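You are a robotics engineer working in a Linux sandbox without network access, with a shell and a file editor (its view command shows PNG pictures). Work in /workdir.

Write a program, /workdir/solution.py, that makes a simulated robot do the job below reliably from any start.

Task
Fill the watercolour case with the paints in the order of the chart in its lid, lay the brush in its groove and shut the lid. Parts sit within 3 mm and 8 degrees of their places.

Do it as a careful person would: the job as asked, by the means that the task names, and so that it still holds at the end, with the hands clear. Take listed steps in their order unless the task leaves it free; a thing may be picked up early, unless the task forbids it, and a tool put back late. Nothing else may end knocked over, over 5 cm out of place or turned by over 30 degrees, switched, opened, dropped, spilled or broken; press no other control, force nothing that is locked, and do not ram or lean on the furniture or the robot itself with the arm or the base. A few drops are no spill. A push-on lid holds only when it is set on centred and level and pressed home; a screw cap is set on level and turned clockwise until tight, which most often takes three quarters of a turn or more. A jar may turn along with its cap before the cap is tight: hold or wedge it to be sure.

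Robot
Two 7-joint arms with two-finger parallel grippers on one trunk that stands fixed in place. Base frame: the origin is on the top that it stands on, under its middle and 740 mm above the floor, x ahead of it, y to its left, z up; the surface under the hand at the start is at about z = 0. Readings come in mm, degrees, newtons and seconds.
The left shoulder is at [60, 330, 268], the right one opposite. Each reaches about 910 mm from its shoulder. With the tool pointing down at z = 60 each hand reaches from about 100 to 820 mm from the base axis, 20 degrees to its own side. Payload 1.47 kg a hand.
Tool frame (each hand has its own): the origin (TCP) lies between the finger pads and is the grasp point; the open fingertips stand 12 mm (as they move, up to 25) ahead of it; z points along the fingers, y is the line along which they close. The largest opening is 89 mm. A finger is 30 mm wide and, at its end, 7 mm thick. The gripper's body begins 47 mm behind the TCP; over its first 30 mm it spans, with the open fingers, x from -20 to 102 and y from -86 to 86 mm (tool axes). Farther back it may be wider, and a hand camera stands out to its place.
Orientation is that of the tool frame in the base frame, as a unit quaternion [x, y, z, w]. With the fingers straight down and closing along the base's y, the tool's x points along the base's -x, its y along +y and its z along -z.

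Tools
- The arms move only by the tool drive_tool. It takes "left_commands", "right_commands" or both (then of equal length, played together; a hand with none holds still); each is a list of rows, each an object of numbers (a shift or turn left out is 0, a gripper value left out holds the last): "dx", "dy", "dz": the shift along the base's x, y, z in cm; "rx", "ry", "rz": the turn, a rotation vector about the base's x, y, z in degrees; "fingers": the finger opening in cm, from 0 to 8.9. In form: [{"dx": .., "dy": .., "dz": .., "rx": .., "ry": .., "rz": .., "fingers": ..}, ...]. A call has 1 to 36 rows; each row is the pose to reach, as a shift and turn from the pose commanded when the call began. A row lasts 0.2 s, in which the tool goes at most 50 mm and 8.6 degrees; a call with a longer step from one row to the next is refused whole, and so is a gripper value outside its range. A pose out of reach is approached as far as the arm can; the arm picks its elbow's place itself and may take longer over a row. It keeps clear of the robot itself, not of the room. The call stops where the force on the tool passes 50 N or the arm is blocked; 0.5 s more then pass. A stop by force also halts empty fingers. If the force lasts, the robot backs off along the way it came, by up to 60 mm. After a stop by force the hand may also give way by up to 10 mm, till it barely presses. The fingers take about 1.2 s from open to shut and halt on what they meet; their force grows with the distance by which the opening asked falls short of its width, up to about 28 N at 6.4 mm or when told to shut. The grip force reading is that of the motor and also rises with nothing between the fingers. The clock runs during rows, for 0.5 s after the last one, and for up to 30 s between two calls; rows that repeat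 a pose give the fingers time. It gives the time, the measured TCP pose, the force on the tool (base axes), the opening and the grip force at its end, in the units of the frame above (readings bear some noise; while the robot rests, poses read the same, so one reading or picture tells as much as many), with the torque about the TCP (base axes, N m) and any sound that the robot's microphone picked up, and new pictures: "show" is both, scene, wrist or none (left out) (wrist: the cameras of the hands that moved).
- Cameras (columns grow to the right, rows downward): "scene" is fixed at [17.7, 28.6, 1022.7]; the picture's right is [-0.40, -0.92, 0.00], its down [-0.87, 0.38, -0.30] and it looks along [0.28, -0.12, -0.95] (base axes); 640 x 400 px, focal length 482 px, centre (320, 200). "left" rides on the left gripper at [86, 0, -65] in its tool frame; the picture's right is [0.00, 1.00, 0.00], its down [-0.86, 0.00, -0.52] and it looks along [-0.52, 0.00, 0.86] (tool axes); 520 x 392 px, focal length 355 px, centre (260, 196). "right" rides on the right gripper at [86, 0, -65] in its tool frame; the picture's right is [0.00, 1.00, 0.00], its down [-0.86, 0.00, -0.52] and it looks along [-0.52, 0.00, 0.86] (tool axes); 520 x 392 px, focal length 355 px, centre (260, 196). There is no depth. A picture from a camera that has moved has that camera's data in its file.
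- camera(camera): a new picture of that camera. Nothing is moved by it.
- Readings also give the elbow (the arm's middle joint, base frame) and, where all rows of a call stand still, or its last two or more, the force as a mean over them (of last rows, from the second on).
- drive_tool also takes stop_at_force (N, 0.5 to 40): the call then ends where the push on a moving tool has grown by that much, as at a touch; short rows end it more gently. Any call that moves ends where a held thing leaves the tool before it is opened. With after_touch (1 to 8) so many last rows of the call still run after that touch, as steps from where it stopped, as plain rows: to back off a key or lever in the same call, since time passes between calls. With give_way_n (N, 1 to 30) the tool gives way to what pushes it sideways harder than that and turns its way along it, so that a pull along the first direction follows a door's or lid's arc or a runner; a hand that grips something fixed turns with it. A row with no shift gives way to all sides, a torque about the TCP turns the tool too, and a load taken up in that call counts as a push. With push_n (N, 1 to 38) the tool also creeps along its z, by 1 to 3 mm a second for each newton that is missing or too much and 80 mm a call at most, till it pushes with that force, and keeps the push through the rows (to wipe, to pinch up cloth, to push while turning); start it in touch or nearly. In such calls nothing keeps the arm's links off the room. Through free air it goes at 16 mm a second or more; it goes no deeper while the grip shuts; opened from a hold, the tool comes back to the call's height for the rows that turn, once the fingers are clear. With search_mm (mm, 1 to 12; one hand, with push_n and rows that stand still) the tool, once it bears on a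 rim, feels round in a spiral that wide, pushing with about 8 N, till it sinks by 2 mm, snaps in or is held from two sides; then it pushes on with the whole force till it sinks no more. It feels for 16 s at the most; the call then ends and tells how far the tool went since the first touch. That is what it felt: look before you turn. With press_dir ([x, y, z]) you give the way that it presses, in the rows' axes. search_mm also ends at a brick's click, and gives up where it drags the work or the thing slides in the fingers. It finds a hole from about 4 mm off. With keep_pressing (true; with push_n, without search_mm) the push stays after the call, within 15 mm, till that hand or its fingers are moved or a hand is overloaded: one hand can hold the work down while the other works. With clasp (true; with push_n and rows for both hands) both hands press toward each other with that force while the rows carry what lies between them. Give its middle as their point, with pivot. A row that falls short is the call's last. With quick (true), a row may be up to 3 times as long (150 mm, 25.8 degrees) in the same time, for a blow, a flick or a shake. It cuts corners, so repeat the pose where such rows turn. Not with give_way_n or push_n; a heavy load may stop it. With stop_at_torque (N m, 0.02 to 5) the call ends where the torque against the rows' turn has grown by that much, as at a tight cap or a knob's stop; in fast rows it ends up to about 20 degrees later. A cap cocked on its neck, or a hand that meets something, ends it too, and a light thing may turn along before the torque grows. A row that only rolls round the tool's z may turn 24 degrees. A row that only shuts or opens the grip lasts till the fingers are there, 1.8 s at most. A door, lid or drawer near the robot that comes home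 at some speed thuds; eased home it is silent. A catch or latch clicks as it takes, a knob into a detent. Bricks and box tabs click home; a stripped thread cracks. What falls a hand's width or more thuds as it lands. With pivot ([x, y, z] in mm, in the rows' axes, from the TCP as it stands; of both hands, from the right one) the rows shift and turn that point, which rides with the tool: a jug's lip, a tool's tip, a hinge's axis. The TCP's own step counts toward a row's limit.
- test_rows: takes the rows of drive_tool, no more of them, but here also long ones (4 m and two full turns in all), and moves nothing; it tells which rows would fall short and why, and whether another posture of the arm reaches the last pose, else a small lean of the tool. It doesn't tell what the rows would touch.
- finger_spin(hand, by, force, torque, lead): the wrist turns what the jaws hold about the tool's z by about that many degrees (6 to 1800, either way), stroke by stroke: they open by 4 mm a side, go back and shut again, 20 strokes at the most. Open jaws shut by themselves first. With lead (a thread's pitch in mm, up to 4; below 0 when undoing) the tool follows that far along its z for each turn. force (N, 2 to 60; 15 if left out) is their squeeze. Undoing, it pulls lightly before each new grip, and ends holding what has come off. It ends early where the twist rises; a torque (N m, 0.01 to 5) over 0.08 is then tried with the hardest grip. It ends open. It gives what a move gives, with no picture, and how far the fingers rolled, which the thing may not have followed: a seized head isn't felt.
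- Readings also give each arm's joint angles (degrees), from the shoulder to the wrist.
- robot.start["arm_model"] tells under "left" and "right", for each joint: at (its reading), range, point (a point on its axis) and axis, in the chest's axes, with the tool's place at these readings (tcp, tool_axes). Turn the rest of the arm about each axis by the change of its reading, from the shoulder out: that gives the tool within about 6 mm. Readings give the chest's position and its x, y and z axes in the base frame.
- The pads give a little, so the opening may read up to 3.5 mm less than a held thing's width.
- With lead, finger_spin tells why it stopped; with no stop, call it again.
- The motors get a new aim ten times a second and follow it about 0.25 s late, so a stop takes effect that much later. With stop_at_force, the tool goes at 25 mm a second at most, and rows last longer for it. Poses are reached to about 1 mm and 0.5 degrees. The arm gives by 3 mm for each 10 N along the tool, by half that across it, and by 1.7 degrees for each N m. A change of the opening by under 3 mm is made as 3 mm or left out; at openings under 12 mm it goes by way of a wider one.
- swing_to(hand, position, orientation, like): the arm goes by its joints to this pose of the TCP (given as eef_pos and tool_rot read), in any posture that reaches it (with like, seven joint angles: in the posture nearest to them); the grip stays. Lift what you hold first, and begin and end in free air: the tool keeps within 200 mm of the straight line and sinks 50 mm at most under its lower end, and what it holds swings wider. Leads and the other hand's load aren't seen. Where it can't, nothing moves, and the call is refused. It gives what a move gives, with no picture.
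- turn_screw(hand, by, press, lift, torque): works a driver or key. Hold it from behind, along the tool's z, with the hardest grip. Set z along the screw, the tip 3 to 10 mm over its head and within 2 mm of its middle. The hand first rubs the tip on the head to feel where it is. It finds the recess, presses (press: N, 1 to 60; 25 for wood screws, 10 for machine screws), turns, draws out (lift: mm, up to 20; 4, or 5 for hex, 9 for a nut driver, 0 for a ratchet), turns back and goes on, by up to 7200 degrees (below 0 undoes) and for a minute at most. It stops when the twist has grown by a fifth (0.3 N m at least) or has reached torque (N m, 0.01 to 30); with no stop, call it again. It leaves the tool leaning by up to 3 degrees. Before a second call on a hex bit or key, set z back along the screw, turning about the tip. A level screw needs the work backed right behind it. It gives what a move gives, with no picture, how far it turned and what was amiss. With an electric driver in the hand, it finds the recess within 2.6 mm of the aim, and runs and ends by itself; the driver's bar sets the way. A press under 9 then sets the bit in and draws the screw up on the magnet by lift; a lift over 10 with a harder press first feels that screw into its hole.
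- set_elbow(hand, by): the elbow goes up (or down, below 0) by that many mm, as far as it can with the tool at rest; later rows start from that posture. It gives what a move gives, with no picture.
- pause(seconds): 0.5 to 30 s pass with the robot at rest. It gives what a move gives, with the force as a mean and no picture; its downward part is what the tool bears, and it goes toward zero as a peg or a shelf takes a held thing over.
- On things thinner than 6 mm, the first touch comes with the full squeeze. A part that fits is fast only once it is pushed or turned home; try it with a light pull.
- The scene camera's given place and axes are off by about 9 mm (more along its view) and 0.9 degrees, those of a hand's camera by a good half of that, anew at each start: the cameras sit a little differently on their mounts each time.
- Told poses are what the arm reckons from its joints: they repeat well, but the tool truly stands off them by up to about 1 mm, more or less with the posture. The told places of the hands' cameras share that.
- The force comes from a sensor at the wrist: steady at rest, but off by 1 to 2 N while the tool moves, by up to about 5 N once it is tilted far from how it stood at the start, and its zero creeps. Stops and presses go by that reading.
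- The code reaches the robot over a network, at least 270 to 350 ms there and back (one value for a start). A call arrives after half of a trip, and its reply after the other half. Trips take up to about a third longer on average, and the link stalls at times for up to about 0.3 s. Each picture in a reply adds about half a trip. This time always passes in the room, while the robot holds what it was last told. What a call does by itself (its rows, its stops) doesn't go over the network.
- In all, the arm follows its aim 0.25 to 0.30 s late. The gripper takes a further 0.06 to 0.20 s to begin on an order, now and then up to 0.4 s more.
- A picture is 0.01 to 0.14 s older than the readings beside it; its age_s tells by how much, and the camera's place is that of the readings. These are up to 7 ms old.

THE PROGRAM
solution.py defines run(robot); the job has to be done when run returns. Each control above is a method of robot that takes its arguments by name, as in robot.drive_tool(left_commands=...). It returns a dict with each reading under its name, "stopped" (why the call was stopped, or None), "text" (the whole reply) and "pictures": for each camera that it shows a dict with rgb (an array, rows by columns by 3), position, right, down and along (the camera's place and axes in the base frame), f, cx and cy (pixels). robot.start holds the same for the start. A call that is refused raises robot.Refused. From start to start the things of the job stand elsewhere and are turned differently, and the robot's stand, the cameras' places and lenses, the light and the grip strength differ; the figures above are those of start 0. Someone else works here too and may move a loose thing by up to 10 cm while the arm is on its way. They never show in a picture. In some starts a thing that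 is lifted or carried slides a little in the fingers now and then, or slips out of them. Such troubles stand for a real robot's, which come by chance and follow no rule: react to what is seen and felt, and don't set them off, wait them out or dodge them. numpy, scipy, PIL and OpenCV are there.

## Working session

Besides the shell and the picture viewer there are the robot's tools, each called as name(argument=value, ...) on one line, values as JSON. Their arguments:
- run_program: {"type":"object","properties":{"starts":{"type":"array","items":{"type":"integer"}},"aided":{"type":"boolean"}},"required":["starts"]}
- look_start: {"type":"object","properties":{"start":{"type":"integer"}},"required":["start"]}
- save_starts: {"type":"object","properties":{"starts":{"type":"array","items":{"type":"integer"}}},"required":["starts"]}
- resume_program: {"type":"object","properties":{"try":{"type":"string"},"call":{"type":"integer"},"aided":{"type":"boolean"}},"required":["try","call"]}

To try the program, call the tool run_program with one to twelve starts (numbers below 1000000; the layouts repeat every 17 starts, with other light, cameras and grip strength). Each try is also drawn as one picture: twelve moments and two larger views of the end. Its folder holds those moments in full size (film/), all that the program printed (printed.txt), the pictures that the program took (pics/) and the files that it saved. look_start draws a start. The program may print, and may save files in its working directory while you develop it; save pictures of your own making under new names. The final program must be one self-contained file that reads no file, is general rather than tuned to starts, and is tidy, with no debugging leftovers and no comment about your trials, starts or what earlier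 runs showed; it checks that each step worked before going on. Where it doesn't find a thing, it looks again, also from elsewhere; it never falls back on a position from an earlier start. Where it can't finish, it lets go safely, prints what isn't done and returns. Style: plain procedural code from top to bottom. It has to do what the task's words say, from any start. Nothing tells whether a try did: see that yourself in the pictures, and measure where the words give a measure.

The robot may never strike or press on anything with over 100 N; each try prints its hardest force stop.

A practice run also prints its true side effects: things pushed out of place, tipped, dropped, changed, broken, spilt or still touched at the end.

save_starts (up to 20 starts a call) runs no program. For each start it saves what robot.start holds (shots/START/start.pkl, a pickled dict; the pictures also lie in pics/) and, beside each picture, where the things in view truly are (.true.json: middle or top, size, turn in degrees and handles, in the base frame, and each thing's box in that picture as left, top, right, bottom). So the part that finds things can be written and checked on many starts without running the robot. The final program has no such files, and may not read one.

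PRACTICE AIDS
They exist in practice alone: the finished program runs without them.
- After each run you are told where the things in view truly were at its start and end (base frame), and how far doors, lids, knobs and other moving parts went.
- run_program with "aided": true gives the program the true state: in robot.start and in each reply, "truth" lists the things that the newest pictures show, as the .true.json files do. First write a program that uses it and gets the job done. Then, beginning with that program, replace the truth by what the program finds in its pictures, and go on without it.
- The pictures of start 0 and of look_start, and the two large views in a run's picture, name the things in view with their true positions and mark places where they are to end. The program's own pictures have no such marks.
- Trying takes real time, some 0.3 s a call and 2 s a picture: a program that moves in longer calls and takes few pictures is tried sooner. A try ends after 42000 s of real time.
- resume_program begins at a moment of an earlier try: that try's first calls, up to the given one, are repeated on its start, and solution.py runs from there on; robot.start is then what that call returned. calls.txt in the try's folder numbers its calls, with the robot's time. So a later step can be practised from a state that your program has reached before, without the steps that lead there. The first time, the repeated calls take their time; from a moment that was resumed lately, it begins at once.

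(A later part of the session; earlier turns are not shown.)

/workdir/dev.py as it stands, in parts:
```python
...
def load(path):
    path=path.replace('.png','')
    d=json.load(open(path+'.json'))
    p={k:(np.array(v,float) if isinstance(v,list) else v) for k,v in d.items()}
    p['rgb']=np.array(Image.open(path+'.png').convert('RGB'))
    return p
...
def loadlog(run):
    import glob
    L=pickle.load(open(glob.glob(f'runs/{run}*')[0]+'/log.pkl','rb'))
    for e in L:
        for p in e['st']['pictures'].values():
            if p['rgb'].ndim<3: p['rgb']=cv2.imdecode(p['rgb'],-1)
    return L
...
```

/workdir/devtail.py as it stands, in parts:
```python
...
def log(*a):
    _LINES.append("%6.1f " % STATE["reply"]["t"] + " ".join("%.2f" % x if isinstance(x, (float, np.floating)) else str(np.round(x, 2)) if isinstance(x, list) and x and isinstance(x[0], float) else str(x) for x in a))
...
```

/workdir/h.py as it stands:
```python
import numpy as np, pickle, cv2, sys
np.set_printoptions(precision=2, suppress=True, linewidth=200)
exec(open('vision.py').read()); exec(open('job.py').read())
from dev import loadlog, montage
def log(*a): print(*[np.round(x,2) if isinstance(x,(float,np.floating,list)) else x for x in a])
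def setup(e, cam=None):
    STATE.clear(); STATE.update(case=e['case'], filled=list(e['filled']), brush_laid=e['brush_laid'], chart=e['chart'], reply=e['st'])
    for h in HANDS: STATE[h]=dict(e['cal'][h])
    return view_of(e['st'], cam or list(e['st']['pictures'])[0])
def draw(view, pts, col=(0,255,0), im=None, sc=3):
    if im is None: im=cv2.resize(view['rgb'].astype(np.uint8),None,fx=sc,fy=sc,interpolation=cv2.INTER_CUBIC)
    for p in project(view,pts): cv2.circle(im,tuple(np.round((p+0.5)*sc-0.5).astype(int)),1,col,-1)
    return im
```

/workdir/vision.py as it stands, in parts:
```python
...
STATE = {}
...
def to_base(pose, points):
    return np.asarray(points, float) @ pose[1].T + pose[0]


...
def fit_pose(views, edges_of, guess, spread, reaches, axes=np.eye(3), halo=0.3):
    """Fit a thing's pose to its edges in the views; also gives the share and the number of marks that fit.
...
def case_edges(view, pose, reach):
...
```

```bash
cd /workdir && grep -v hardest runs/021_start9/log.txt | cut -c1-260 | grep -v "^.*seen " | awk '$1>340' | head -170; ls runs/021_start9; cat runs/021_start9/printed.txt | tail -30
```

```text
 [0.82 0.43 0.11 0.19 0.3  0.5  0.26]
 [0.   0.03 0.11 0.56 0.72 0.22 0.12]]
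 [[4.7 1.  6.8 4.  4.8]
 [2.3 3.7 6.4 3.4 5.7]
 [0.7 5.3 6.  3.4 6.1]
 [6.7 8.2 3.1 3.8 4.8]
 [7.7 8.8 1.4 5.3 4.9]
 [7.1 7.2 4.8 5.7 3.6]
 [3.3 5.  5.1 3.8 5.2]] None
 [[4.7 1.  6.8 4.  4.8 2.7 7.7 3.5 6.1]
 [2.3 3.7 6.4 3.4 5.7 1.3 7.6 2.9 4.8]
 [0.7 5.3 6.  3.4 6.1 2.2 7.2 2.7 4. ]
 [6.7 8.2 3.1 3.8 4.8 5.9 5.2 4.2 1.5]
 [7.7 8.8 1.4 5.3 4.9 6.6 3.5 5.2 3.5]
 [7.1 7.2 4.8 5.7 3.6 5.8 4.5 3.9 4.3]
 [3.3 5.  5.1 3.8 5.2 2.9 6.  0.9 3.2]] [ 258.3  -362.09   25.17]
 [[4.7 1.  6.8 4.8 7.7 3.5 6.1 2.9 4.6]
 [2.3 3.7 6.4 5.7 7.6 2.9 4.8 0.6 4.3]
 [0.7 5.3 6.  6.1 7.2 2.7 4.  2.8 4.5]
 [6.7 8.2 3.1 4.8 5.2 4.2 1.5 7.3 4.1]
 [7.7 8.8 1.4 4.9 3.5 5.2 3.5 8.  5.8]
 [7.1 7.2 4.8 3.6 4.5 3.9 4.3 7.1 6.5]
 [3.3 5.  5.1 5.2 6.  0.9 3.2 3.1 4.7]] [ 258.3  -362.09   25.17]
 [[6.8 7.7 3.5 6.1 2.9 4.6 5.1 0.7 5.5]
 [6.4 7.6 2.9 4.8 0.6 4.3 2.6 3.9 6.1]
 [6.  7.2 2.7 4.  2.8 4.5 1.1 6.1 6. ]
 [3.1 5.2 4.2 1.5 7.3 4.1 7.2 9.  5.3]
 [1.4 3.5 5.2 3.5 8.  5.8 8.1 9.6 5.3]
 [4.8 4.5 3.9 4.3 7.1 6.5 7.6 8.  1.6]
 [5.1 6.  0.9 3.2 3.1 4.7 4.2 5.7 4.8]] [ 258.3  -362.09   25.17]
 342.7 INSERT [-0.11 -0.51  5.93] [ 0.5 -0.3  0.1]
 342.7    pic 46 call 162 ['right'] [('brown', [313.0, -190.0, 45.0], -89.0, 0)]
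 344.2 grip [-0.36 -0.32 24.02] [ 0.01 -1.06 -0.04] 1.00 76
 344.2 case fit [-0.3   0.28 -0.16] 0.93 51
 347.3 INSERT [0.09 0.38 5.84] [-0.1  0.   0.4]
 347.3    ! call 165 drive_tool ['the right tool went since the first touch: [-2.9, -1.1, -0.1]']
 365.4 SEARCH [ 1.24 -2.64  0.64] [ 1.3 -1.2  3.5]
 366.7    pic 47 call 167 ['right'] [('case', [299.0, -113.0, 17.0], -90.0, 0), ('yellow', [309.0, -35.0, 27.0], -89.0, 0), ('orange', [310.0, -60.0, 27.0], -90.0, 0), ('red', [310.0, -87.0, 27.0], -90.0, 0), ('purple', [310.0, -113.0, 27.0], -89.0, 0), ('blue
 368.2 case fit [-1.79 -1.19  0.18] 0.53 34
 368.2 case fit [-2.02 -3.29 -0.17] 0.94 59
 368.2 sits 6 [-2.02 -0.21  0.07] [-0.04 -0.33 -0.5 ] 1.00 0.38
 368.2    ! call 168 swing_to ['left q [ 18 -26   4 149   2  57 -62]', 'right q [ 28 -23   1 164   0  40 119]']
 370.2    pic 48 call 169 ['right'] 
 373.1    pic 49 call 170 ['right'] 
 375.9 brush fit ('tip', -7) [ 258.64 -361.94   23.75] -89.28 -0.98 0.90 226
 379.4 brush left 0.57
 383.7    pic 50 call 175 ['right'] [('brush', [268.0, -115.0, 46.0], -89.0, 21)]
 386.2 brush grip [13.28  0.04 22.65] [ 0.   -0.05 -0.39] 0.62 73
 386.2 brush grip [14.47 -0.28 20.36] [ 0.02  1.41 -0.26] 0.33 39
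 386.2 brush grip [12.09  0.23 22.19] [-0.03 -4.49 -0.37] 0.62 71
 386.2 brush grip [12.44 -0.73 17.4 ] [ 0.1  11.38 -0.64] 0.28 35
 386.2 brush grip [ 9.64  0.72 25.26] [ -0.03 -13.73  -0.21] 0.54 59
 386.2 brush grip [10.48 -0.04 14.79] [ 0.07 23.72 -0.27] 0.23 29
 386.2 brush grip [10.01  0.51 27.68] [  0.01 -27.27   0.05] 0.46 49
 386.2 case fit [ 0.26 -0.   -0.41] 1.00 46
 390.2 brush in 2.63
 394.0    pic 51 call 181 ['right'] [('brush', [268.0, -115.0, 25.0], -90.0, 15)]
 396.1 view case 0.78 [ 298. -114.   25.]
 396.1 case fit [0.07 2.56 0.2 ] 1.00 122
 396.1 brush sits [ 2.46 -0.02  0.02] [-0.    0.12  0.05] 0.87
 399.7    ! call 183 drive_tool ['right q [ 11 -31 -28 150 -16  59  74]']
 401.8    ! call 184 drive_tool ['right q [ 11 -31 -28 150 -16  59  74]']
 405.1    ! call 185 drive_tool ['right q [ 11 -31 -28 150 -16  59  74]']
 405.1    pic 52 call 185 ['left'] 
 407.2 view case 0.76 [ 298. -114.   25.]
 407.2 case fit [0.   0.37 0.35] 1.00 122
 412.5    pic 53 call 188 ['left'] 
 414.4 view case 0.78 [ 298. -114.   25.]
 414.4 case fit [ 0.37 -0.06  0.45] 1.00 122
 414.4 sits 0 [ 0.35 -0.34 -0.37] [-0.78 -2.02  0.5 ] 1.00 0.92
 414.4 sits 1 [-0.46  0.06 -0.63] [-0.51 -1.52  0.11] 1.00 0.54
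 414.4 sits 2 [ 0.87 -0.17 -0.63] [-0.32 -3.6  -0.14] 1.00 0.71
 414.4 sits 3 [-0.24  0.54 -0.62] [-0.3  -0.25  0.35] 1.00 1.37
 414.4 sits 4 [ 0.83  0.4  -0.59] [-0.3  -2.36 -0.04] 1.00 1.06
 414.4 sits 5 [-1.03  0.32  0.05] [-0.14  6.49  0.09] 0.99 1.30
 414.4 sits 6 [-0.82 -0.66  0.42] [-1.77  6.15 -1.07] 0.99 0.82
 414.4 brush sits [ 2.76 -0.11  0.54] [-0.    1.46  0.28] 0.74
 414.4 HUNT the brush [ 299.05 -113.11   25.  ]
 419.6    ! call 190 swing_to ['left q [ 31 -26  -9 149  -4  57 -56]', 'right q [-19 -27   0 150   0  57  60]']
 428.3    ! call 194 swing_to ['left q [ 31 -26  -9 149  -4  57 -56]', 'right q [ 14 -46  -1 159   6  63 -57]']
 434.4    ! call 197 swing_to ['left q [ 31 -26  -9 149  -4  57 -56]', 'right q [  37  -28   -1  144    9   71 -133]']
 435.7    pic 54 call 198 ['right'] 
 446.4    ! call 203 swing_to ['right q [ 43 -34   1 156   0  53   5]']
 453.9    pic 55 call 207 ['right'] 
 456.0    pic 56 call 208 ['right'] 
 458.9 brush fit ('tip', 0) [ 267.42 -116.07   24.94] -89.51 -0.76 0.78 197
 462.7 brush left 4.02
 465.3 HUNT the brush [ 266.83 -116.42   28.74]
 465.3    ! call 213 swing_to ['left q [ 31 -26  -9 149  -4  57 -56]', 'right q [ 45 -18   3 160   2  38 136]']
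 473.1    ! call 217 swing_to ['left q [ 31 -26  -9 149  -4  57 -56]', 'right q [ 49 -35   1 158  -2  53  34]']
 478.3    ! call 220 swing_to ['left q [ 31 -26  -9 149  -4  57 -56]', 'right q [ 45 -40   0 158   6  56 -46]']
 481.7    ! call 222 swing_to ['left q [ 31 -26  -9 149  -4  57 -56]', 'right q [ 43 -38   0 155  10  62 -85]']
 485.0    ! call 224 swing_to ['left q [ 31 -26  -9 149  -4  57 -56]', 'right q [  43  -33   -1  149   10   69 -120]']
 486.3    pic 57 call 225 ['right'] [('purple', [310.0, -113.0, 27.0], -90.0, 0)]
 496.9    ! call 230 swing_to ['right q [ 45 -37   1 158   0  54   8]']
 504.4    pic 58 call 234 ['right'] 
 506.3    pic 59 call 235 ['right'] 
 509.1 brush fit ('tip', 0) [ 267.6 -116.2   25.7] -89.57 -0.69 0.78 197
 512.6 brush left 3.27
 514.4    pic 60 call 239 ['right'] [('brush', [268.0, -112.0, 47.0], -90.0, 21)]
 516.9 brush grip [13.61  0.06 25.97] [ 0.   -0.08 -0.15] 0.62 71
 516.9 brush grip [16.31 -0.32 24.2 ] [ 0.01  5.82 -0.16] 0.26 27
 516.9 brush grip [12.55  0.28 25.72] [-0.02 -3.78 -0.21] 0.58 62
 516.9 brush grip [14.22 -0.65 20.88] [ 0.03 12.09 -0.17] 0.23 24
 516.9 brush grip [10.06  0.37 29.2 ] [  0.03 -17.04   0.17] 0.40 42
 516.9 brush grip [12.02  0.19 17.77] [ 0.02 24.56 -0.08] 0.16 19
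 516.9 brush grip [10.48  0.51 31.22] [  0.05 -27.48   0.21] 0.39 40
 516.9 case fit [-0.15 -0.01 -0.25] 1.00 47
 521.0 brush in 1.07
 524.8    ! call 245 swing_to ['left q [ 31 -26  -9 149  -4  57 -56]', 'right q [ 46 -18   2 159   1  40 138]']
 526.5    pic 61 call 246 ['right'] [('brush', [269.0, -113.0, 25.0], -90.0, 15)]
 528.5 view case 0.77 [ 298. -114.   25.]
 528.5 case fit [-0.24 -0.19  0.11] 1.00 122
 528.5 brush sits [0.28 0.38 0.07] [-0.    0.21  0.31] 0.94
 532.2    ! call 248 swing_to ['left q [ 31 -26  -9 149  -4  57 -56]', 'right q [ 13 -38  -1 157  -7  62  99]']
 533.7    ! call 249 drive_tool ['right q [  4 -29 -22 150 -13  58  71]']
 535.8    ! call 250 swing_to ['left q [ 23 -26  -1 149   0  57 -60]', 'right q [  4 -30 -22 150 -13  58  71]']
 541.0    pic 62 call 252 ['left'] 
 543.9 view case 0.75 [ 300. -114.   25.]
 543.9 case fit [0.12 0.26 0.33] 0.98 119
 549.1    pic 63 call 255 ['left'] 
 551.0 view case 0.79 [ 298. -114.   25.]
 551.0 case fit [0.04 0.11 0.6 ] 1.00 122
 551.0 sits 0 [ 0.72 -0.43 -0.1 ] [-0.92 -2.28  0.39] 1.00 1.02
 551.0 sits 1 [-0.02  0.07 -0.85] [-0.57 -3.65  0.09] 1.00 0.59
 551.0 sits 2 [ 0.84 -0.3  -0.48] [-0.71 -2.71  0.16] 1.00 0.66
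 551.0 sits 3 [ 0.32  0.18 -0.55] [-1.2  -1.57  0.06] 1.00 1.44
 551.0 sits 4 [ 0.67  0.28 -0.7 ] [-0.8  -0.74  0.01] 1.00 1.11
 551.0 sits 5 [-0.74  0.13 -0.32] [-1.01  4.97  0.09] 1.00 1.38
 551.0 sits 6 [-0.92 -0.76  0.23] [-2.22  6.47 -1.28] 0.98 0.73
 551.0 brush sits [0.3  0.63 0.27] [-0.    1.56  0.14] 0.81
 566.3 arc True [-2.2  1.5 -0.2]
 566.3    ! call 259 drive_tool ['heard: thud']
 577.0 lid top -7.20 [-0.2  0.5  0.6]
 577.0    pic 64 call 263 ['left'] [('lid', [299.0, -113.0, 37.0], -0.0, None)]
 582.3    ! call 265 swing_to ['left q [ 42 -27 -18 149 -10  58 -51]', 'right q [-19 -27   0 150   0  57  60]']
calls.txt
film
film.png
log.pkl
log.txt
pics
printed.txt
solution.py
```

```bash
cd /workdir && cat > t20.py <<'EOF'
import glob,re,pickle,numpy as np
np.set_printoptions(precision=2, suppress=True, linewidth=200)
for run in sorted(glob.glob('runs/02[01]_*')):
    txt=open(run+'/log.txt').read().split('\n')
    L=pickle.load(open(run+'/log.pkl','rb'))
    print(run)
    first=None
    for i,l in enumerate(txt):
        if 'brush fit' in l or 'brush in' in l or 'brush left' in l or 'brush sits' in l: print('   ',l[:150])
        if 'brush grip' in l and 'brush grip' not in txt[i-1]: print('   ',l[:150])
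        if 'view case' in l and any('brush in' in x for x in txt[i-6:i]): print('   ',txt[i+1])
    T={}
    for e in L:
        for x in e['st'].get('truth',[]):
            T[x['name']]=x
            if 'brush' in x['name'] and 'b0' not in T: T['b0']=x
    c=T['watercolour case']; b=[v for k,v in T.items() if 'brush' in k][0]
    a=np.radians(c['yaw']); d=np.array(b['centre'][:2])-c['centre'][:2]
    print('    truth start',T['b0']['centre'],T['b0']['yaw'],'final local',np.array([d@[np.cos(a),np.sin(a)],d@[-np.sin(a),np.cos(a)]]))
EOF
python3 t20.py
```

```text
runs/020_start13
     297.7 brush fit ('tip', -14) [ 223.45 -420.2    22.95] -88.48 -1.14 0.83 209
     301.1 brush left 0.92
     308.1 brush grip [13.98 -0.49 21.32] [ 0.   -1.14  0.5 ] 0.71 81
     311.9 brush in 3.97
     339.3 brush sits [ 0.84 -0.69  0.03] [ 0.    0.06 -0.17] 0.86
     368.3 brush sits [ 0.78 -0.67  0.62] [0.   1.67 0.01] 0.83
     409.6 brush fit ('tip', 0) [ 240.52 -135.38   25.64] -90.09 -1.06 0.67 170
     413.2 brush left 3.41
     446.1 brush fit ('tip', 0) [ 240.99 -135.     24.86] -90.15 -1.16 0.77 193
     449.6 brush left 4.19
     497.3 brush fit ('tip', 0) [ 241.06 -135.01   25.14] -90.17 -0.99 0.81 205
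     500.6 brush left 3.94
     548.7 brush fit ('tip', 0) [ 241.2  -135.13   25.09] -90.32 -1.19 0.72 181
     552.0 brush left 4.11
     597.8 brush fit ('tip', 0) [ 241.17 -134.91   24.84] -90.30 -1.05 0.79 200
     601.4 brush left 4.34
     646.6 brush fit ('tip', 0) [ 241.04 -134.59   25.37] -90.28 -1.26 0.75 189
     650.0 brush left 3.52
     674.7 brush fit ('tip', 0) [ 241.11 -135.29   25.31] -90.09 -0.97 0.75 189
     678.2 brush left 3.82
     724.3 brush fit ('tip', 0) [ 241.32 -135.7    27.  ] -90.06 -0.00 0.64 162
     728.1 brush left 2.22
     777.5 brush fit ('tip', 0) [ 241.32 -134.59   25.59] -90.31 -0.82 0.80 201
     780.9 brush left 3.44
     808.8 brush fit ('tip', 0) [ 241.69 -134.87   24.88] -90.52 -1.19 0.83 209
     812.6 brush left 4.37
    truth start [223.0, -420.0, 23.0] -88.0 final local [  1. -30.]
runs/020_start15
     362.1 brush fit ('butt', 0) [ 255.06 -133.8    29.66] -89.86 -3.19 0.92 232
     365.6 brush left 0.29
     373.7 brush grip [ 0.25 -0.06 21.33] [  -6.01   -0.01 -179.61] 0.67 84
     377.6 brush in 3.92
     388.6 case fit [-0.26  0.1  -0.01] 1.00 122
     388.6 brush sits [ 1.91 -0.07  0.02] [ 0.    0.12 -0.01] 0.85
     391.2 case fit [ 0.01 -0.07  0.05] 1.00 122
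     399.8 brush sits [ 1.64 -0.07  0.15] [0.   1.36 0.13] 0.87
    truth start [255.0, -135.0, 28.0] -90.0 final local [  1.21 -30.99]
runs/020_start16
     320.9 brush fit ('tip', 0) [ 255.44 -133.63   28.01] -89.53 -4.01 0.83 208
     324.1 brush left 0.53
     329.4 brush grip [13.68  0.11 23.11] [ 0.02 -4.79  0.6 ] 0.54 62
     333.8 brush in 0.52
     354.7 case fit [ 0.47 -0.18 -0.29] 1.00 122
     354.7 brush sits [-0.71  0.01  0.06] [-0.    0.1   0.15] 0.83
     372.2 brush sits [-0.59  0.12  0.31] [-0.    1.21  0.23] 0.87
    truth start [256.0, -133.0, 27.0] -89.0 final local [ -0.21 -30.26]
runs/020_start2
     298.4 brush fit ('tip', -7) [ 257.97 -363.82   24.42] -90.84 -0.34 0.86 217
     301.6 brush left 0.65
     307.8 brush grip [13.92 -0.37 22.06] [ 0.   -0.66  0.35] 0.46 53
     310.9 brush grip [12.78 -0.22 21.74] [ 0.01 -4.97  0.3 ] 0.55 63
     313.9 brush grip [13.94 -0.53 23.53] [0.   0.41 0.6 ] 0.58 69
     318.2 brush in 1.16
     340.7 case fit [ 0.17 -0.32  0.12] 0.99 121
     340.7 brush sits [-0.74 -0.05  0.08] [-0.    0.09  0.52] 0.83
     366.9 brush sits [-0.7  -0.05  0.04] [-0.    1.57  0.51] 0.83
     406.8 brush fit ('tip', 0) [ 284.78 -118.46   25.19] -76.52 -0.55 0.69 174
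     410.2 brush left 4.51
     451.2 brush fit ('tip', 0) [ 284.55 -118.36   25.04] -76.61 -0.61 0.79 200
     454.5 brush left 4.45
     498.1 brush fit ('tip', 0) [ 284.64 -118.29   25.  ] -76.67 -0.65 0.80 201
     501.5 brush left 4.44
     545.2 brush fit ('tip', 0) [ 284.53 -118.53   25.37] -76.41 -0.58 0.68 172
     548.6 brush left 4.26
     593.6 brush fit ('tip', 0) [ 284.8  -118.66   25.84] -76.64 -0.38 0.73 183
     597.0 brush left 3.70
     641.0 brush fit ('tip', 0) [ 284.69 -118.41   25.43] -76.38 -0.64 0.69 173
     644.6 brush left 3.93
     688.5 brush fit ('tip', 0) [ 284.65 -118.54   25.54] -76.41 -0.66 0.65 164
     691.9 brush left 3.92
     736.0 brush fit ('tip', 0) [ 284.71 -118.31   24.95] -76.69 -0.80 0.79 199
     739.4 brush left 4.56
     782.6 brush fit ('tip', 0) [ 284.87 -118.38   25.4 ] -76.77 -0.46 0.76 192
     785.9 brush left 4.25
     829.2 brush fit ('tip', 0) [ 284.71 -118.47   25.25] -76.62 -0.53 0.79 199
     832.8 brush left 4.60
    truth start [258.0, -363.0, 23.0] -91.0 final local [ -0.9  -30.58]
runs/021_start1
     319.6 brush fit ('tip', -7) [ 255.28 -344.52   22.87] -91.13 -0.90 0.87 219
     323.0 brush left 0.23
     328.7 brush grip [13.75  0.03 22.75] [-0.   -0.02  0.45] 0.58 73
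     332.8 brush in 3.22
     338.4 case fit [ 0.38 -0.23 -0.05] 1.00 122
     338.4 brush sits [-0.25 -0.04  0.05] [ 0.    0.21 -0.18] 0.89
     356.4 brush sits [ 0.02 -0.04  0.03] [ 0.    1.56 -0.11] 0.84
    truth start [256.0, -344.0, 23.0] -91.0 final local [ -0.8  -31.13]
runs/021_start10
     301.6 brush fit ('tip', -7) [ 258.12 -364.11   24.07] -88.97 -0.79 0.85 215
     305.2 brush left 0.66
     312.2 brush grip [12.85 -1.06 23.22] [-0.   -0.42  0.29] 0.72 78
     316.4 brush in 1.93
     324.5 case fit [-0.52  1.67  0.04] 1.00 122
     324.5 brush sits [ 2.03 -0.02  0.  ] [-0.    0.1   0.22] 0.84
     344.1 brush sits [ 1.99 -0.08  0.26] [-0.    1.15  0.18] 0.82
    truth start [258.0, -363.0, 23.0] -89.0 final local [  1.57 -29.96]
runs/021_start11
     374.3 brush fit ('tip', -7) [ 256.6  -345.01   23.38] -90.57 -1.04 0.84 212
     377.7 brush left 0.57
     383.3 brush grip [14.01 -0.22 22.85] [-0.    0.03  0.46] 0.70 80
     387.4 brush in 2.24
     393.2 case fit [ 0.57 -0.1  -0.09] 1.00 122
     393.2 brush sits [ 0.68 -0.42  0.07] [ 0.    0.24 -0.31] 0.80
     411.6 brush sits [ 0.63 -0.67  0.57] [0.   1.48 0.09] 0.83
    truth start [256.0, -344.0, 23.0] -91.0 final local [  0.19 -31.26]
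runs/021_start12
     341.3 brush fit ('tip', -7) [ 255.17 -344.54   22.41] -90.86 -1.70 0.89 225
     344.8 brush left 0.66
     351.4 brush grip [13.97  0.22 21.48] [-0.   -0.01  0.49] 0.63 80
     355.2 brush in 4.12
     360.9 case fit [ 0.41 -0.03 -0.14] 1.00 122
     360.9 brush sits [0.58 0.16 0.05] [-0.   0.2  0.7] 0.88
     378.8 brush sits [0.64 0.3  0.69] [-0.    1.51  0.35] 0.75
    truth start [255.0, -344.0, 23.0] -91.0 final local [ -0.08 -31.02]
runs/021_start14
     346.7 brush fit ('tip', -7) [ 269.15 -377.88   22.83] -83.62 -0.75 0.81 205
     350.1 brush left 0.55
     357.3 brush grip [14.32  0.   21.89] [-0.   -0.11  0.23] 0.63 80
     361.4 brush in 2.86
     369.4 case fit [ 0.13 -0.11  0.25] 1.00 122
     369.4 brush sits [0.73 0.02 0.09] [-0.    0.22  0.29] 0.87
     389.7 brush sits [ 0.98 -0.1   0.2 ] [-0.    1.66  0.35] 0.70
    truth start [269.0, -378.0, 23.0] -84.0 final local [  0.37 -31.06]
runs/021_start3
     334.6 brush fit ('tip', -7) [ 260.95 -367.6    23.38] -87.87 -0.66 0.88 221
     337.9 brush left 0.65
     345.0 brush grip [13.95 -0.43 22.45] [-0.   -0.29  0.35] 0.60 70
     349.1 brush in 2.93
     357.1 case fit [0.   0.37 0.43] 1.00 122
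     357.1 brush sits [ 0.49 -0.45  0.08] [ 0.    0.25 -0.44] 0.84
     377.1 brush sits [ 0.54 -0.96 -0.4 ] [ 0.    0.26 -0.09] 0.71
    truth start [261.0, -367.0, 23.0] -88.0 final local [ -0. -31.]
runs/021_start4
     325.2 brush fit ('tip', -7) [ 253.47 -344.46   23.09] -98.05 -1.02 0.86 216
     328.3 brush left 0.56
     335.1 brush grip [13.48 -0.77 22.95] [-0.   -0.03  0.44] 0.69 74
     339.1 brush in 2.41
     344.8 case fit [0.48 0.95 0.29] 1.00 122
     344.8 brush sits [ 1.9  -0.19  0.02] [-0.    0.1   0.05] 0.86
     362.6 brush sits [ 1.34 -0.05  0.59] [0.   0.91 0.23] 0.78
    truth start [253.0, -345.0, 23.0] -98.0 final local [  1. -31.]
runs/021_start5
     320.4 brush fit ('tip', -7) [ 257.9  -353.71   22.33] -92.30 -1.27 0.90 227
     323.7 brush left 0.40
     330.8 brush grip [14.18  0.41 21.65] [ 0.    0.23 -0.24] 0.58 68
     334.7 brush in 3.45
     340.5 case fit [-0.03  0.38 -0.08] 1.00 122
     340.5 brush sits [1.17 0.29 0.04] [-0.    0.19  0.27] 0.91
     360.6 brush sits [1.22 0.28 0.41] [-0.    1.42  0.25] 0.86
    truth start [258.0, -354.0, 23.0] -92.0 final local [  1.1 -30. ]
runs/021_start6
     321.2 brush fit ('tip', -7) [ 275.25 -393.79   23.31] -81.21 -0.70 0.75 188
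     324.4 brush left 0.22
     332.0 brush grip [14.15  0.05 21.76] [-0.   0.   0.1] 0.58 66
     336.2 brush in 2.46
     343.8 case fit [ 0.56  0.09 -0.09] 1.00 122
     343.8 brush sits [1.16 0.45 0.08] [-0.    0.19  0.22] 0.75
     363.4 brush sits [1.1  0.41 0.38] [-0.    1.35  0.15] 0.86
    truth start [276.0, -394.0, 23.0] -81.0 final local [  1. -30.]
runs/021_start7
     317.6 brush fit ('tip', -7) [ 260.85 -357.18   24.65] -94.93 -0.36 0.83 208
     321.0 brush left 0.77
     327.9 brush grip [12.5  -0.57 23.83] [ 0.   -0.21 -0.03] 0.53 64
     332.1 brush in 1.73
     339.9 case fit [0.35 1.74 0.48] 1.00 122
     339.9 brush sits [ 1.96 -0.88  0.03] [ 0.    0.05 -0.16] 0.81
     361.8 brush sits [ 1.61 -0.5  -0.05] [ 0.    0.82 -0.37] 0.79
    truth start [260.0, -355.0, 23.0] -95.0 final local [  1.79 -31.01]
runs/021_start8
     351.0 brush fit ('tip', -7) [ 256.13 -350.54   22.83] -93.91 -1.06 0.87 219
     354.3 brush left 0.27
     361.2 brush grip [13.77 -0.2  22.39] [-0.    0.1   0.23] 0.60 68
     365.0 brush in 3.06
     372.8 case fit [0.01 0.38 0.26] 0.99 121
     372.8 brush sits [ 0.75 -0.49  0.09] [ 0.    0.18 -0.76] 0.75
     395.7 brush sits [ 0.86 -0.63  0.48] [ 0.    1.5  -0.31] 0.73
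    truth start [256.0, -350.0, 23.0] -94.0 final local [ -0.09 -31.4 ]
runs/021_start9
     375.9 brush fit ('tip', -7) [ 258.64 -361.94   23.75] -89.28 -0.98 0.90 226
     379.4 brush left 0.57
     386.2 brush grip [13.28  0.04 22.65] [ 0.   -0.05 -0.39] 0.62 73
     390.2 brush in 2.63
     396.1 case fit [0.07 2.56 0.2 ] 1.00 122
     396.1 brush sits [ 2.46 -0.02  0.02] [-0.    0.12  0.05] 0.87
     414.4 brush sits [ 2.76 -0.11  0.54] [-0.    1.46  0.28] 0.74
     458.9 brush fit ('tip', 0) [ 267.42 -116.07   24.94] -89.51 -0.76 0.78 197
     462.7 brush left 4.02
     509.1 brush fit ('tip', 0) [ 267.6 -116.2   25.7] -89.57 -0.69 0.78 197
     512.6 brush left 3.27
     516.9 brush grip [13.61  0.06 25.97] [ 0.   -0.08 -0.15] 0.62 71
     521.0 brush in 1.07
     528.5 case fit [-0.24 -0.19  0.11] 1.00 122
     528.5 brush sits [0.28 0.38 0.07] [-0.    0.21  0.31] 0.94
     551.0 brush sits [0.3  0.63 0.27] [-0.    1.56  0.14] 0.81
    truth start [259.0, -361.0, 23.0] -89.0 final local [ -0. -30.]
```

```bash
cd /workdir && cat > t21.py <<'EOF'
import glob,re,numpy as np
np.set_printoptions(precision=2, suppress=True, linewidth=200)
rows=[]
for run in sorted(glob.glob('runs/02[01]_*')):
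    txt=open(run+'/log.txt').read().split('\n')
    hand=None; cur=[]
    for i,l in enumerate(txt):
        m=re.search(r"pic \d+ call \d+ \['(\w+)'\]",l)
        if m: hand=m.group(1)
        if 'INSERT' in l:
            v=[float(x) for x in re.findall(r'-?\d+\.?\d*',l.split('INSERT')[1])][:3]
            cur.append(v)
        m=re.search(r' sits (\d) (.*)',l)
        if m and cur:
            v=[float(x) for x in re.findall(r'-?\d+\.?\d*',m.group(2))][:3]
            print(run[5:],hand,m.group(1),cur,'->',v); cur=[]
EOF
python3 t21.py
```

```text
020_start13 left 0 [[0.35, 0.2, -0.49]] -> [0.94, 0.03, 0.03]
020_start13 right 1 [[-0.1, 0.06, -0.34]] -> [0.61, 0.23, 0.02]
020_start13 left 2 [[0.16, 0.49, -0.45]] -> [0.76, 0.48, 0.03]
020_start13 right 3 [[0.38, 0.52, 4.38], [-0.3, 0.16, -0.44]] -> [0.52, 0.16, -0.0]
020_start13 left 4 [[0.13, 0.27, -0.65]] -> [0.31, 0.2, 0.03]
020_start13 left 5 [[0.48, 0.16, -0.2]] -> [1.22, 0.08, 0.04]
020_start13 right 6 [[0.11, 0.97, 5.26], [0.17, -0.03, -0.33]] -> [0.42, 0.47, 0.02]
020_start15 left 0 [[-0.19, 0.03, -0.51]] -> [0.61, 0.02, 0.04]
020_start15 right 1 [[-0.42, 0.3, -0.03]] -> [-0.57, 0.12, 0.02]
020_start15 left 2 [[-0.3, 0.01, 0.06]] -> [0.68, -0.07, 0.03]
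020_start15 right 3 [[-0.16, 0.16, -0.3]] -> [-0.62, 0.12, 0.03]
020_start15 left 4 [[0.06, 0.04, -0.46]] -> [0.33, 0.22, 0.02]
020_start15 left 5 [[0.07, -0.36, -0.05]] -> [0.59, -0.13, 0.04]
020_start15 right 6 [[-0.13, 0.39, 0.23]] -> [-0.15, 0.5, 0.04]
020_start16 left 0 [[0.1, 0.75, -0.72]] -> [0.35, 0.46, 0.03]
020_start16 right 1 [[0.33, 0.17, 0.25]] -> [0.61, 0.07, 0.01]
020_start16 left 2 [[0.87, -0.15, 4.53], [0.4, 0.39, -0.64]] -> [1.12, 0.43, 0.0]
020_start16 right 3 [[0.21, 0.25, -0.19]] -> [0.66, 0.18, 0.02]
020_start16 left 4 [[0.02, 0.19, -0.34]] -> [0.34, 0.29, 0.04]
020_start16 left 5 [[0.53, 0.44, -0.5]] -> [1.11, 0.25, 0.03]
020_start16 right 6 [[-0.17, 0.43, -0.41]] -> [0.91, 0.21, 0.02]
020_start2 left 0 [[0.56, 0.42, 4.53], [-0.42, -0.04, -0.42]] -> [0.31, 0.08, 0.04]
020_start2 right 1 [[0.54, -0.3, -0.5]] -> [1.12, -0.09, 0.0]
020_start2 left 2 [[0.17, 0.45, -0.59]] -> [0.75, 0.3, 0.02]
020_start2 right 3 [[-0.04, 0.14, -0.62]] -> [0.95, 0.27, -0.02]
020_start2 left 4 [[-0.14, -0.24, -0.46]] -> [0.42, -0.27, 0.01]
020_start2 left 5 [[-0.16, -0.05, -0.53]] -> [0.49, -0.01, 0.04]
020_start2 right 6 [[0.28, 0.58, 4.13], [-0.25, -0.2, -0.94]] -> [1.0, -0.22, -0.01]
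021_start1 left 0 [[-0.04, 0.16, 0.61]] -> [0.05, 0.18, 0.04]
021_start1 right 1 [[-0.13, 0.08, 4.95], [0.03, 0.23, 0.61]] -> [0.04, 0.09, 0.06]
021_start1 left 2 [[0.29, 0.2, 0.04]] -> [0.64, 0.3, 0.03]
021_start1 right 3 [[0.01, 0.33, 0.59]] -> [-0.09, 0.54, 0.05]
021_start1 left 4 [[0.49, -0.23, 0.33]] -> [0.62, -0.05, 0.03]
021_start1 left 5 [[0.22, -0.04, 0.32]] -> [0.14, -0.08, 0.03]
021_start1 right 6 [[-0.09, 0.16, 0.27]] -> [0.21, 0.42, 0.06]
021_start10 left 0 [[0.17, 0.06, 0.66]] -> [0.33, -0.07, 0.08]
021_start10 right 1 [[0.25, 0.15, 0.21]] -> [0.14, 0.29, 0.07]
021_start10 left 2 [[-0.06, -0.17, 0.51]] -> [-0.04, -0.26, 0.08]
021_start10 right 3 [[0.49, 0.19, 0.15]] -> [0.14, 0.41, 0.06]
021_start10 left 4 [[-0.12, -0.03, 0.35]] -> [-0.13, -0.11, 0.06]
021_start10 left 5 [[0.23, -0.41, 0.05]] -> [0.01, -0.02, 0.09]
021_start10 right 6 [[-0.03, 0.25, 0.37]] -> [-1.7, 0.43, 0.08]
021_start11 left 0 [[0.18, 0.04, -0.01]] -> [-0.16, 0.26, 0.06]
021_start11 right 1 [[0.29, -0.03, 4.89], [0.21, 0.43, 0.36]] -> [-0.15, 0.39, 0.09]
021_start11 left 2 [[0.08, 0.27, 0.11]] -> [0.26, 0.4, 0.05]
021_start11 right 3 [[-0.02, 0.48, 5.52], [-0.28, 0.48, 5.64], [0.39, -0.59, 0.42]] -> [0.54, -0.12, 0.07]
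021_start11 left 4 [[-0.44, -0.19, 0.3]] -> [0.3, -0.41, 0.04]
021_start11 left 5 [[-0.12, 0.39, 0.07]] -> [0.0, 0.29, 0.06]
021_start11 right 6 [[-0.1, 0.36, 5.61], [0.33, 0.3, 5.0], [0.08, 0.32, 5.61]] -> [0.17, -0.49, 0.08]
021_start12 left 0 [[0.15, 0.29, 0.24]] -> [0.44, 0.11, 0.03]
021_start12 right 1 [[0.11, 0.28, 0.34]] -> [0.05, 0.54, 0.06]
021_start12 left 2 [[0.17, -0.15, 0.2]] -> [0.52, 0.05, 0.01]
021_start12 right 3 [[0.05, 0.44, 5.67], [0.32, 0.4, 0.59]] -> [0.14, 0.37, 0.05]
021_start12 left 4 [[0.12, -0.17, 5.01], [0.36, -0.13, 0.3]] -> [0.49, -0.17, 0.01]
021_start12 left 5 [[-0.05, 0.03, -0.16]] -> [0.0, 0.06, 0.05]
021_start12 right 6 [[0.27, 0.03, 5.06], [0.07, 0.44, 0.54]] -> [0.05, 0.27, 0.04]
021_start14 left 0 [[0.21, 0.55, 0.04]] -> [0.58, 0.47, 0.01]
021_start14 right 1 [[0.49, 0.47, 5.47], [-0.19, -0.25, 0.33]] -> [0.01, -0.0, 0.06]
021_start14 left 2 [[-0.08, -0.67, 0.27]] -> [0.48, -0.38, -0.02]
021_start14 right 3 [[-0.17, -0.44, 5.03], [-0.23, 0.32, 0.57]] -> [0.1, 0.33, 0.05]
021_start14 left 4 [[0.37, 0.79, -0.25]] -> [0.39, 0.56, -0.02]
021_start14 left 5 [[0.39, 0.08, 0.55]] -> [0.82, -0.02, 0.01]
021_start14 right 6 [[-0.07, 0.45, 0.28]] -> [0.17, 0.34, 0.05]
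021_start3 left 0 [[0.63, 0.13, 0.55]] -> [0.42, -0.1, 0.06]
021_start3 right 1 [[-0.12, -0.31, 0.55]] -> [0.31, -0.31, 0.06]
021_start3 left 2 [[-0.32, 0.03, 1.52]] -> [0.13, 0.05, 0.05]
021_start3 right 3 [[-0.13, -0.03, 0.21]] -> [0.34, 0.24, 0.04]
021_start3 left 4 [[-0.03, 0.04, 0.17]] -> [0.08, 0.31, 0.04]
021_start3 left 5 [[0.15, 0.04, 0.41]] -> [0.26, -0.04, 0.05]
021_start3 right 6 [[0.11, 0.18, 0.28]] -> [0.11, 0.24, 0.05]
021_start4 left 0 [[-0.03, 0.0, 0.51]] -> [-0.33, 0.02, 0.08]
021_start4 right 1 [[-0.17, -0.2, 0.58]] -> [0.02, 0.05, 0.08]
021_start4 left 2 [[0.37, 0.09, 0.27]] -> [0.02, 0.52, 0.08]
021_start4 right 3 [[-0.27, -0.26, 5.55], [0.24, 0.44, 5.12], [0.22, 0.24, 0.45]] -> [0.15, 0.37, 0.08]
021_start4 left 4 [[0.2, 0.36, 0.33]] -> [0.24, 0.32, 0.07]
021_start4 left 5 [[0.29, 0.08, 0.42]] -> [0.02, 0.05, 0.07]
021_start4 right 6 [[-0.01, 0.49, 6.1], [0.22, -0.1, 0.79]] -> [0.02, -0.06, 0.07]
021_start5 left 0 [[0.2, 0.17, 0.29]] -> [0.28, 0.16, 0.07]
021_start5 right 1 [[0.13, 0.2, 0.34]] -> [0.57, 0.16, 0.05]
021_start5 left 2 [[-0.08, 0.49, 0.33]] -> [-0.02, 0.55, 0.08]
021_start5 right 3 [[-0.26, 0.37, 0.25]] -> [0.11, 0.53, 0.05]
021_start5 left 4 [[0.06, 0.22, 0.29]] -> [0.19, 0.26, 0.06]
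021_start5 left 5 [[0.01, 0.0, 0.36]] -> [-0.01, -0.03, 0.07]
021_start5 right 6 [[0.0, 0.57, 5.4], [-0.01, 0.29, 0.47]] -> [0.13, 0.34, 0.05]
021_start6 left 0 [[-0.1, -0.42, 0.48]] -> [-0.15, -0.18, 0.05]
021_start6 right 1 [[0.44, 0.19, -0.11]] -> [0.77, 0.06, 0.02]
021_start6 left 2 [[0.6, 0.06, 0.15]] -> [0.58, -0.02, 0.05]
021_start6 right 3 [[-0.26, -0.7, -0.61]] -> [0.57, -0.48, -0.0]
021_start6 left 4 [[-0.28, 0.4, 0.44]] -> [0.19, 0.4, 0.03]
021_start6 left 5 [[0.16, 0.28, 0.56]] -> [0.14, 0.51, 0.05]
021_start6 right 6 [[-0.1, 0.16, 0.04]] -> [0.53, 0.1, -0.01]
021_start7 left 0 [[-0.19, 0.28, 1.0]] -> [-0.09, 0.04, 0.06]
021_start7 right 1 [[-0.59, -0.24, 0.08]] -> [0.2, -0.16, 0.04]
021_start7 left 2 [[-0.1, 0.17, 0.2]] -> [0.01, 0.33, 0.06]
021_start7 right 3 [[-0.03, 0.27, 0.0]] -> [0.26, 0.39, 0.02]
021_start7 left 4 [[-0.1, -0.15, 0.59]] -> [-0.04, -0.1, 0.06]
021_start7 left 5 [[0.01, -0.01, 0.37]] -> [0.02, -0.11, 0.06]
021_start7 right 6 [[0.1, -0.21, 5.93], [-0.01, 0.5, 5.76], [-0.6, -0.33, 5.87]] -> [-1.34, -0.4, 0.02]
021_start8 left 0 [[0.28, 0.12, -0.02]] -> [0.45, -0.01, 0.01]
021_start8 right 1 [[-0.29, -0.11, 0.33]] -> [0.05, 0.15, 0.06]
021_start8 left 2 [[0.02, -0.19, 0.38]] -> [0.63, -0.32, -0.0]
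021_start8 right 3 [[-0.57, 0.16, 0.33]] -> [0.01, 0.17, 0.03]
021_start8 left 4 [[-0.29, 0.48, -0.15]] -> [0.52, 0.25, -0.02]
021_start8 left 5 [[-0.09, 0.67, -0.04]] -> [0.85, 0.46, 0.01]
021_start8 right 6 [[0.14, 0.17, 5.15], [0.21, -0.15, 4.94], [-0.18, 0.36, 5.26]] -> [0.47, -0.43, 0.04]
021_start9 left 0 [[0.2, -0.19, -0.07]] -> [0.41, -0.32, -0.02]
021_start9 right 1 [[-0.16, 0.06, 4.92], [-0.02, 0.04, 0.5]] -> [-0.21, 0.28, 0.07]
021_start9 left 2 [[-0.26, 0.09, -0.08]] -> [0.54, -0.19, -0.02]
021_start9 right 3 [[-0.15, -0.41, 5.37], [-0.02, 0.35, 0.51]] -> [0.12, 0.63, 0.06]
021_start9 left 4 [[-0.15, 0.51, -0.08]] -> [0.7, 0.31, -0.02]
021_start9 left 5 [[-0.18, -0.01, 0.09]] -> [0.14, 0.15, 0.01]
021_start9 right 6 [[-0.13, 0.91, 5.93], [-0.11, -0.51, 5.93], [0.09, 0.38, 5.84]] -> [-2.02, -0.21, 0.07]
```

```bash
cd /workdir && cat > t22.py <<'EOF'
exec(open('h.py').read())
L=loadlog('021_start9')
ims=[]
for j in (45,47):
    v=setup(L[j]); 
    if j==47: STATE['filled']=list(range(7))
    pose,share,n=fit_pose([v],case_edges,STATE['case'],[5,5,1,.15,.15,3],(4,2) if j==45 else (14,8,4,2))
    e=case_edges(v,pose,2)[0]
    im=draw(v,to_base(pose,e['points']),sc=2)
    for p in e['pixels']: cv2.circle(im,tuple(np.round((p+0.5)*2-0.5).astype(int)),1,(255,0,0),-1)
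    print(pose[0],share,n,[x for x in L[j]['st']['truth'] if 'case' in x['name']][0])
    ims.append(im)
cv2.imwrite('/tmp/a.png',np.vstack(ims)[...,::-1])
EOF
python3 t22.py
```

```text
[ 300.66 -112.96   24.66] 0.9814814814814815 53 {'name': 'watercolour case', 'centre': [301.0, -112.0, 17.0], 'size': [212.0, 100.0, 16.0], 'yaw': -89.0, 'tilt': 0, 'foot_top_z': [9.0, 25.0]}
[ 298.35 -115.98   24.83] 0.9365079365079365 59 {'name': 'watercolour case', 'centre': [299.0, -113.0, 17.0], 'size': [212.0, 100.0, 16.0], 'yaw': -90.0, 'tilt': 0, 'foot_top_z': [9.0, 25.0]}
```

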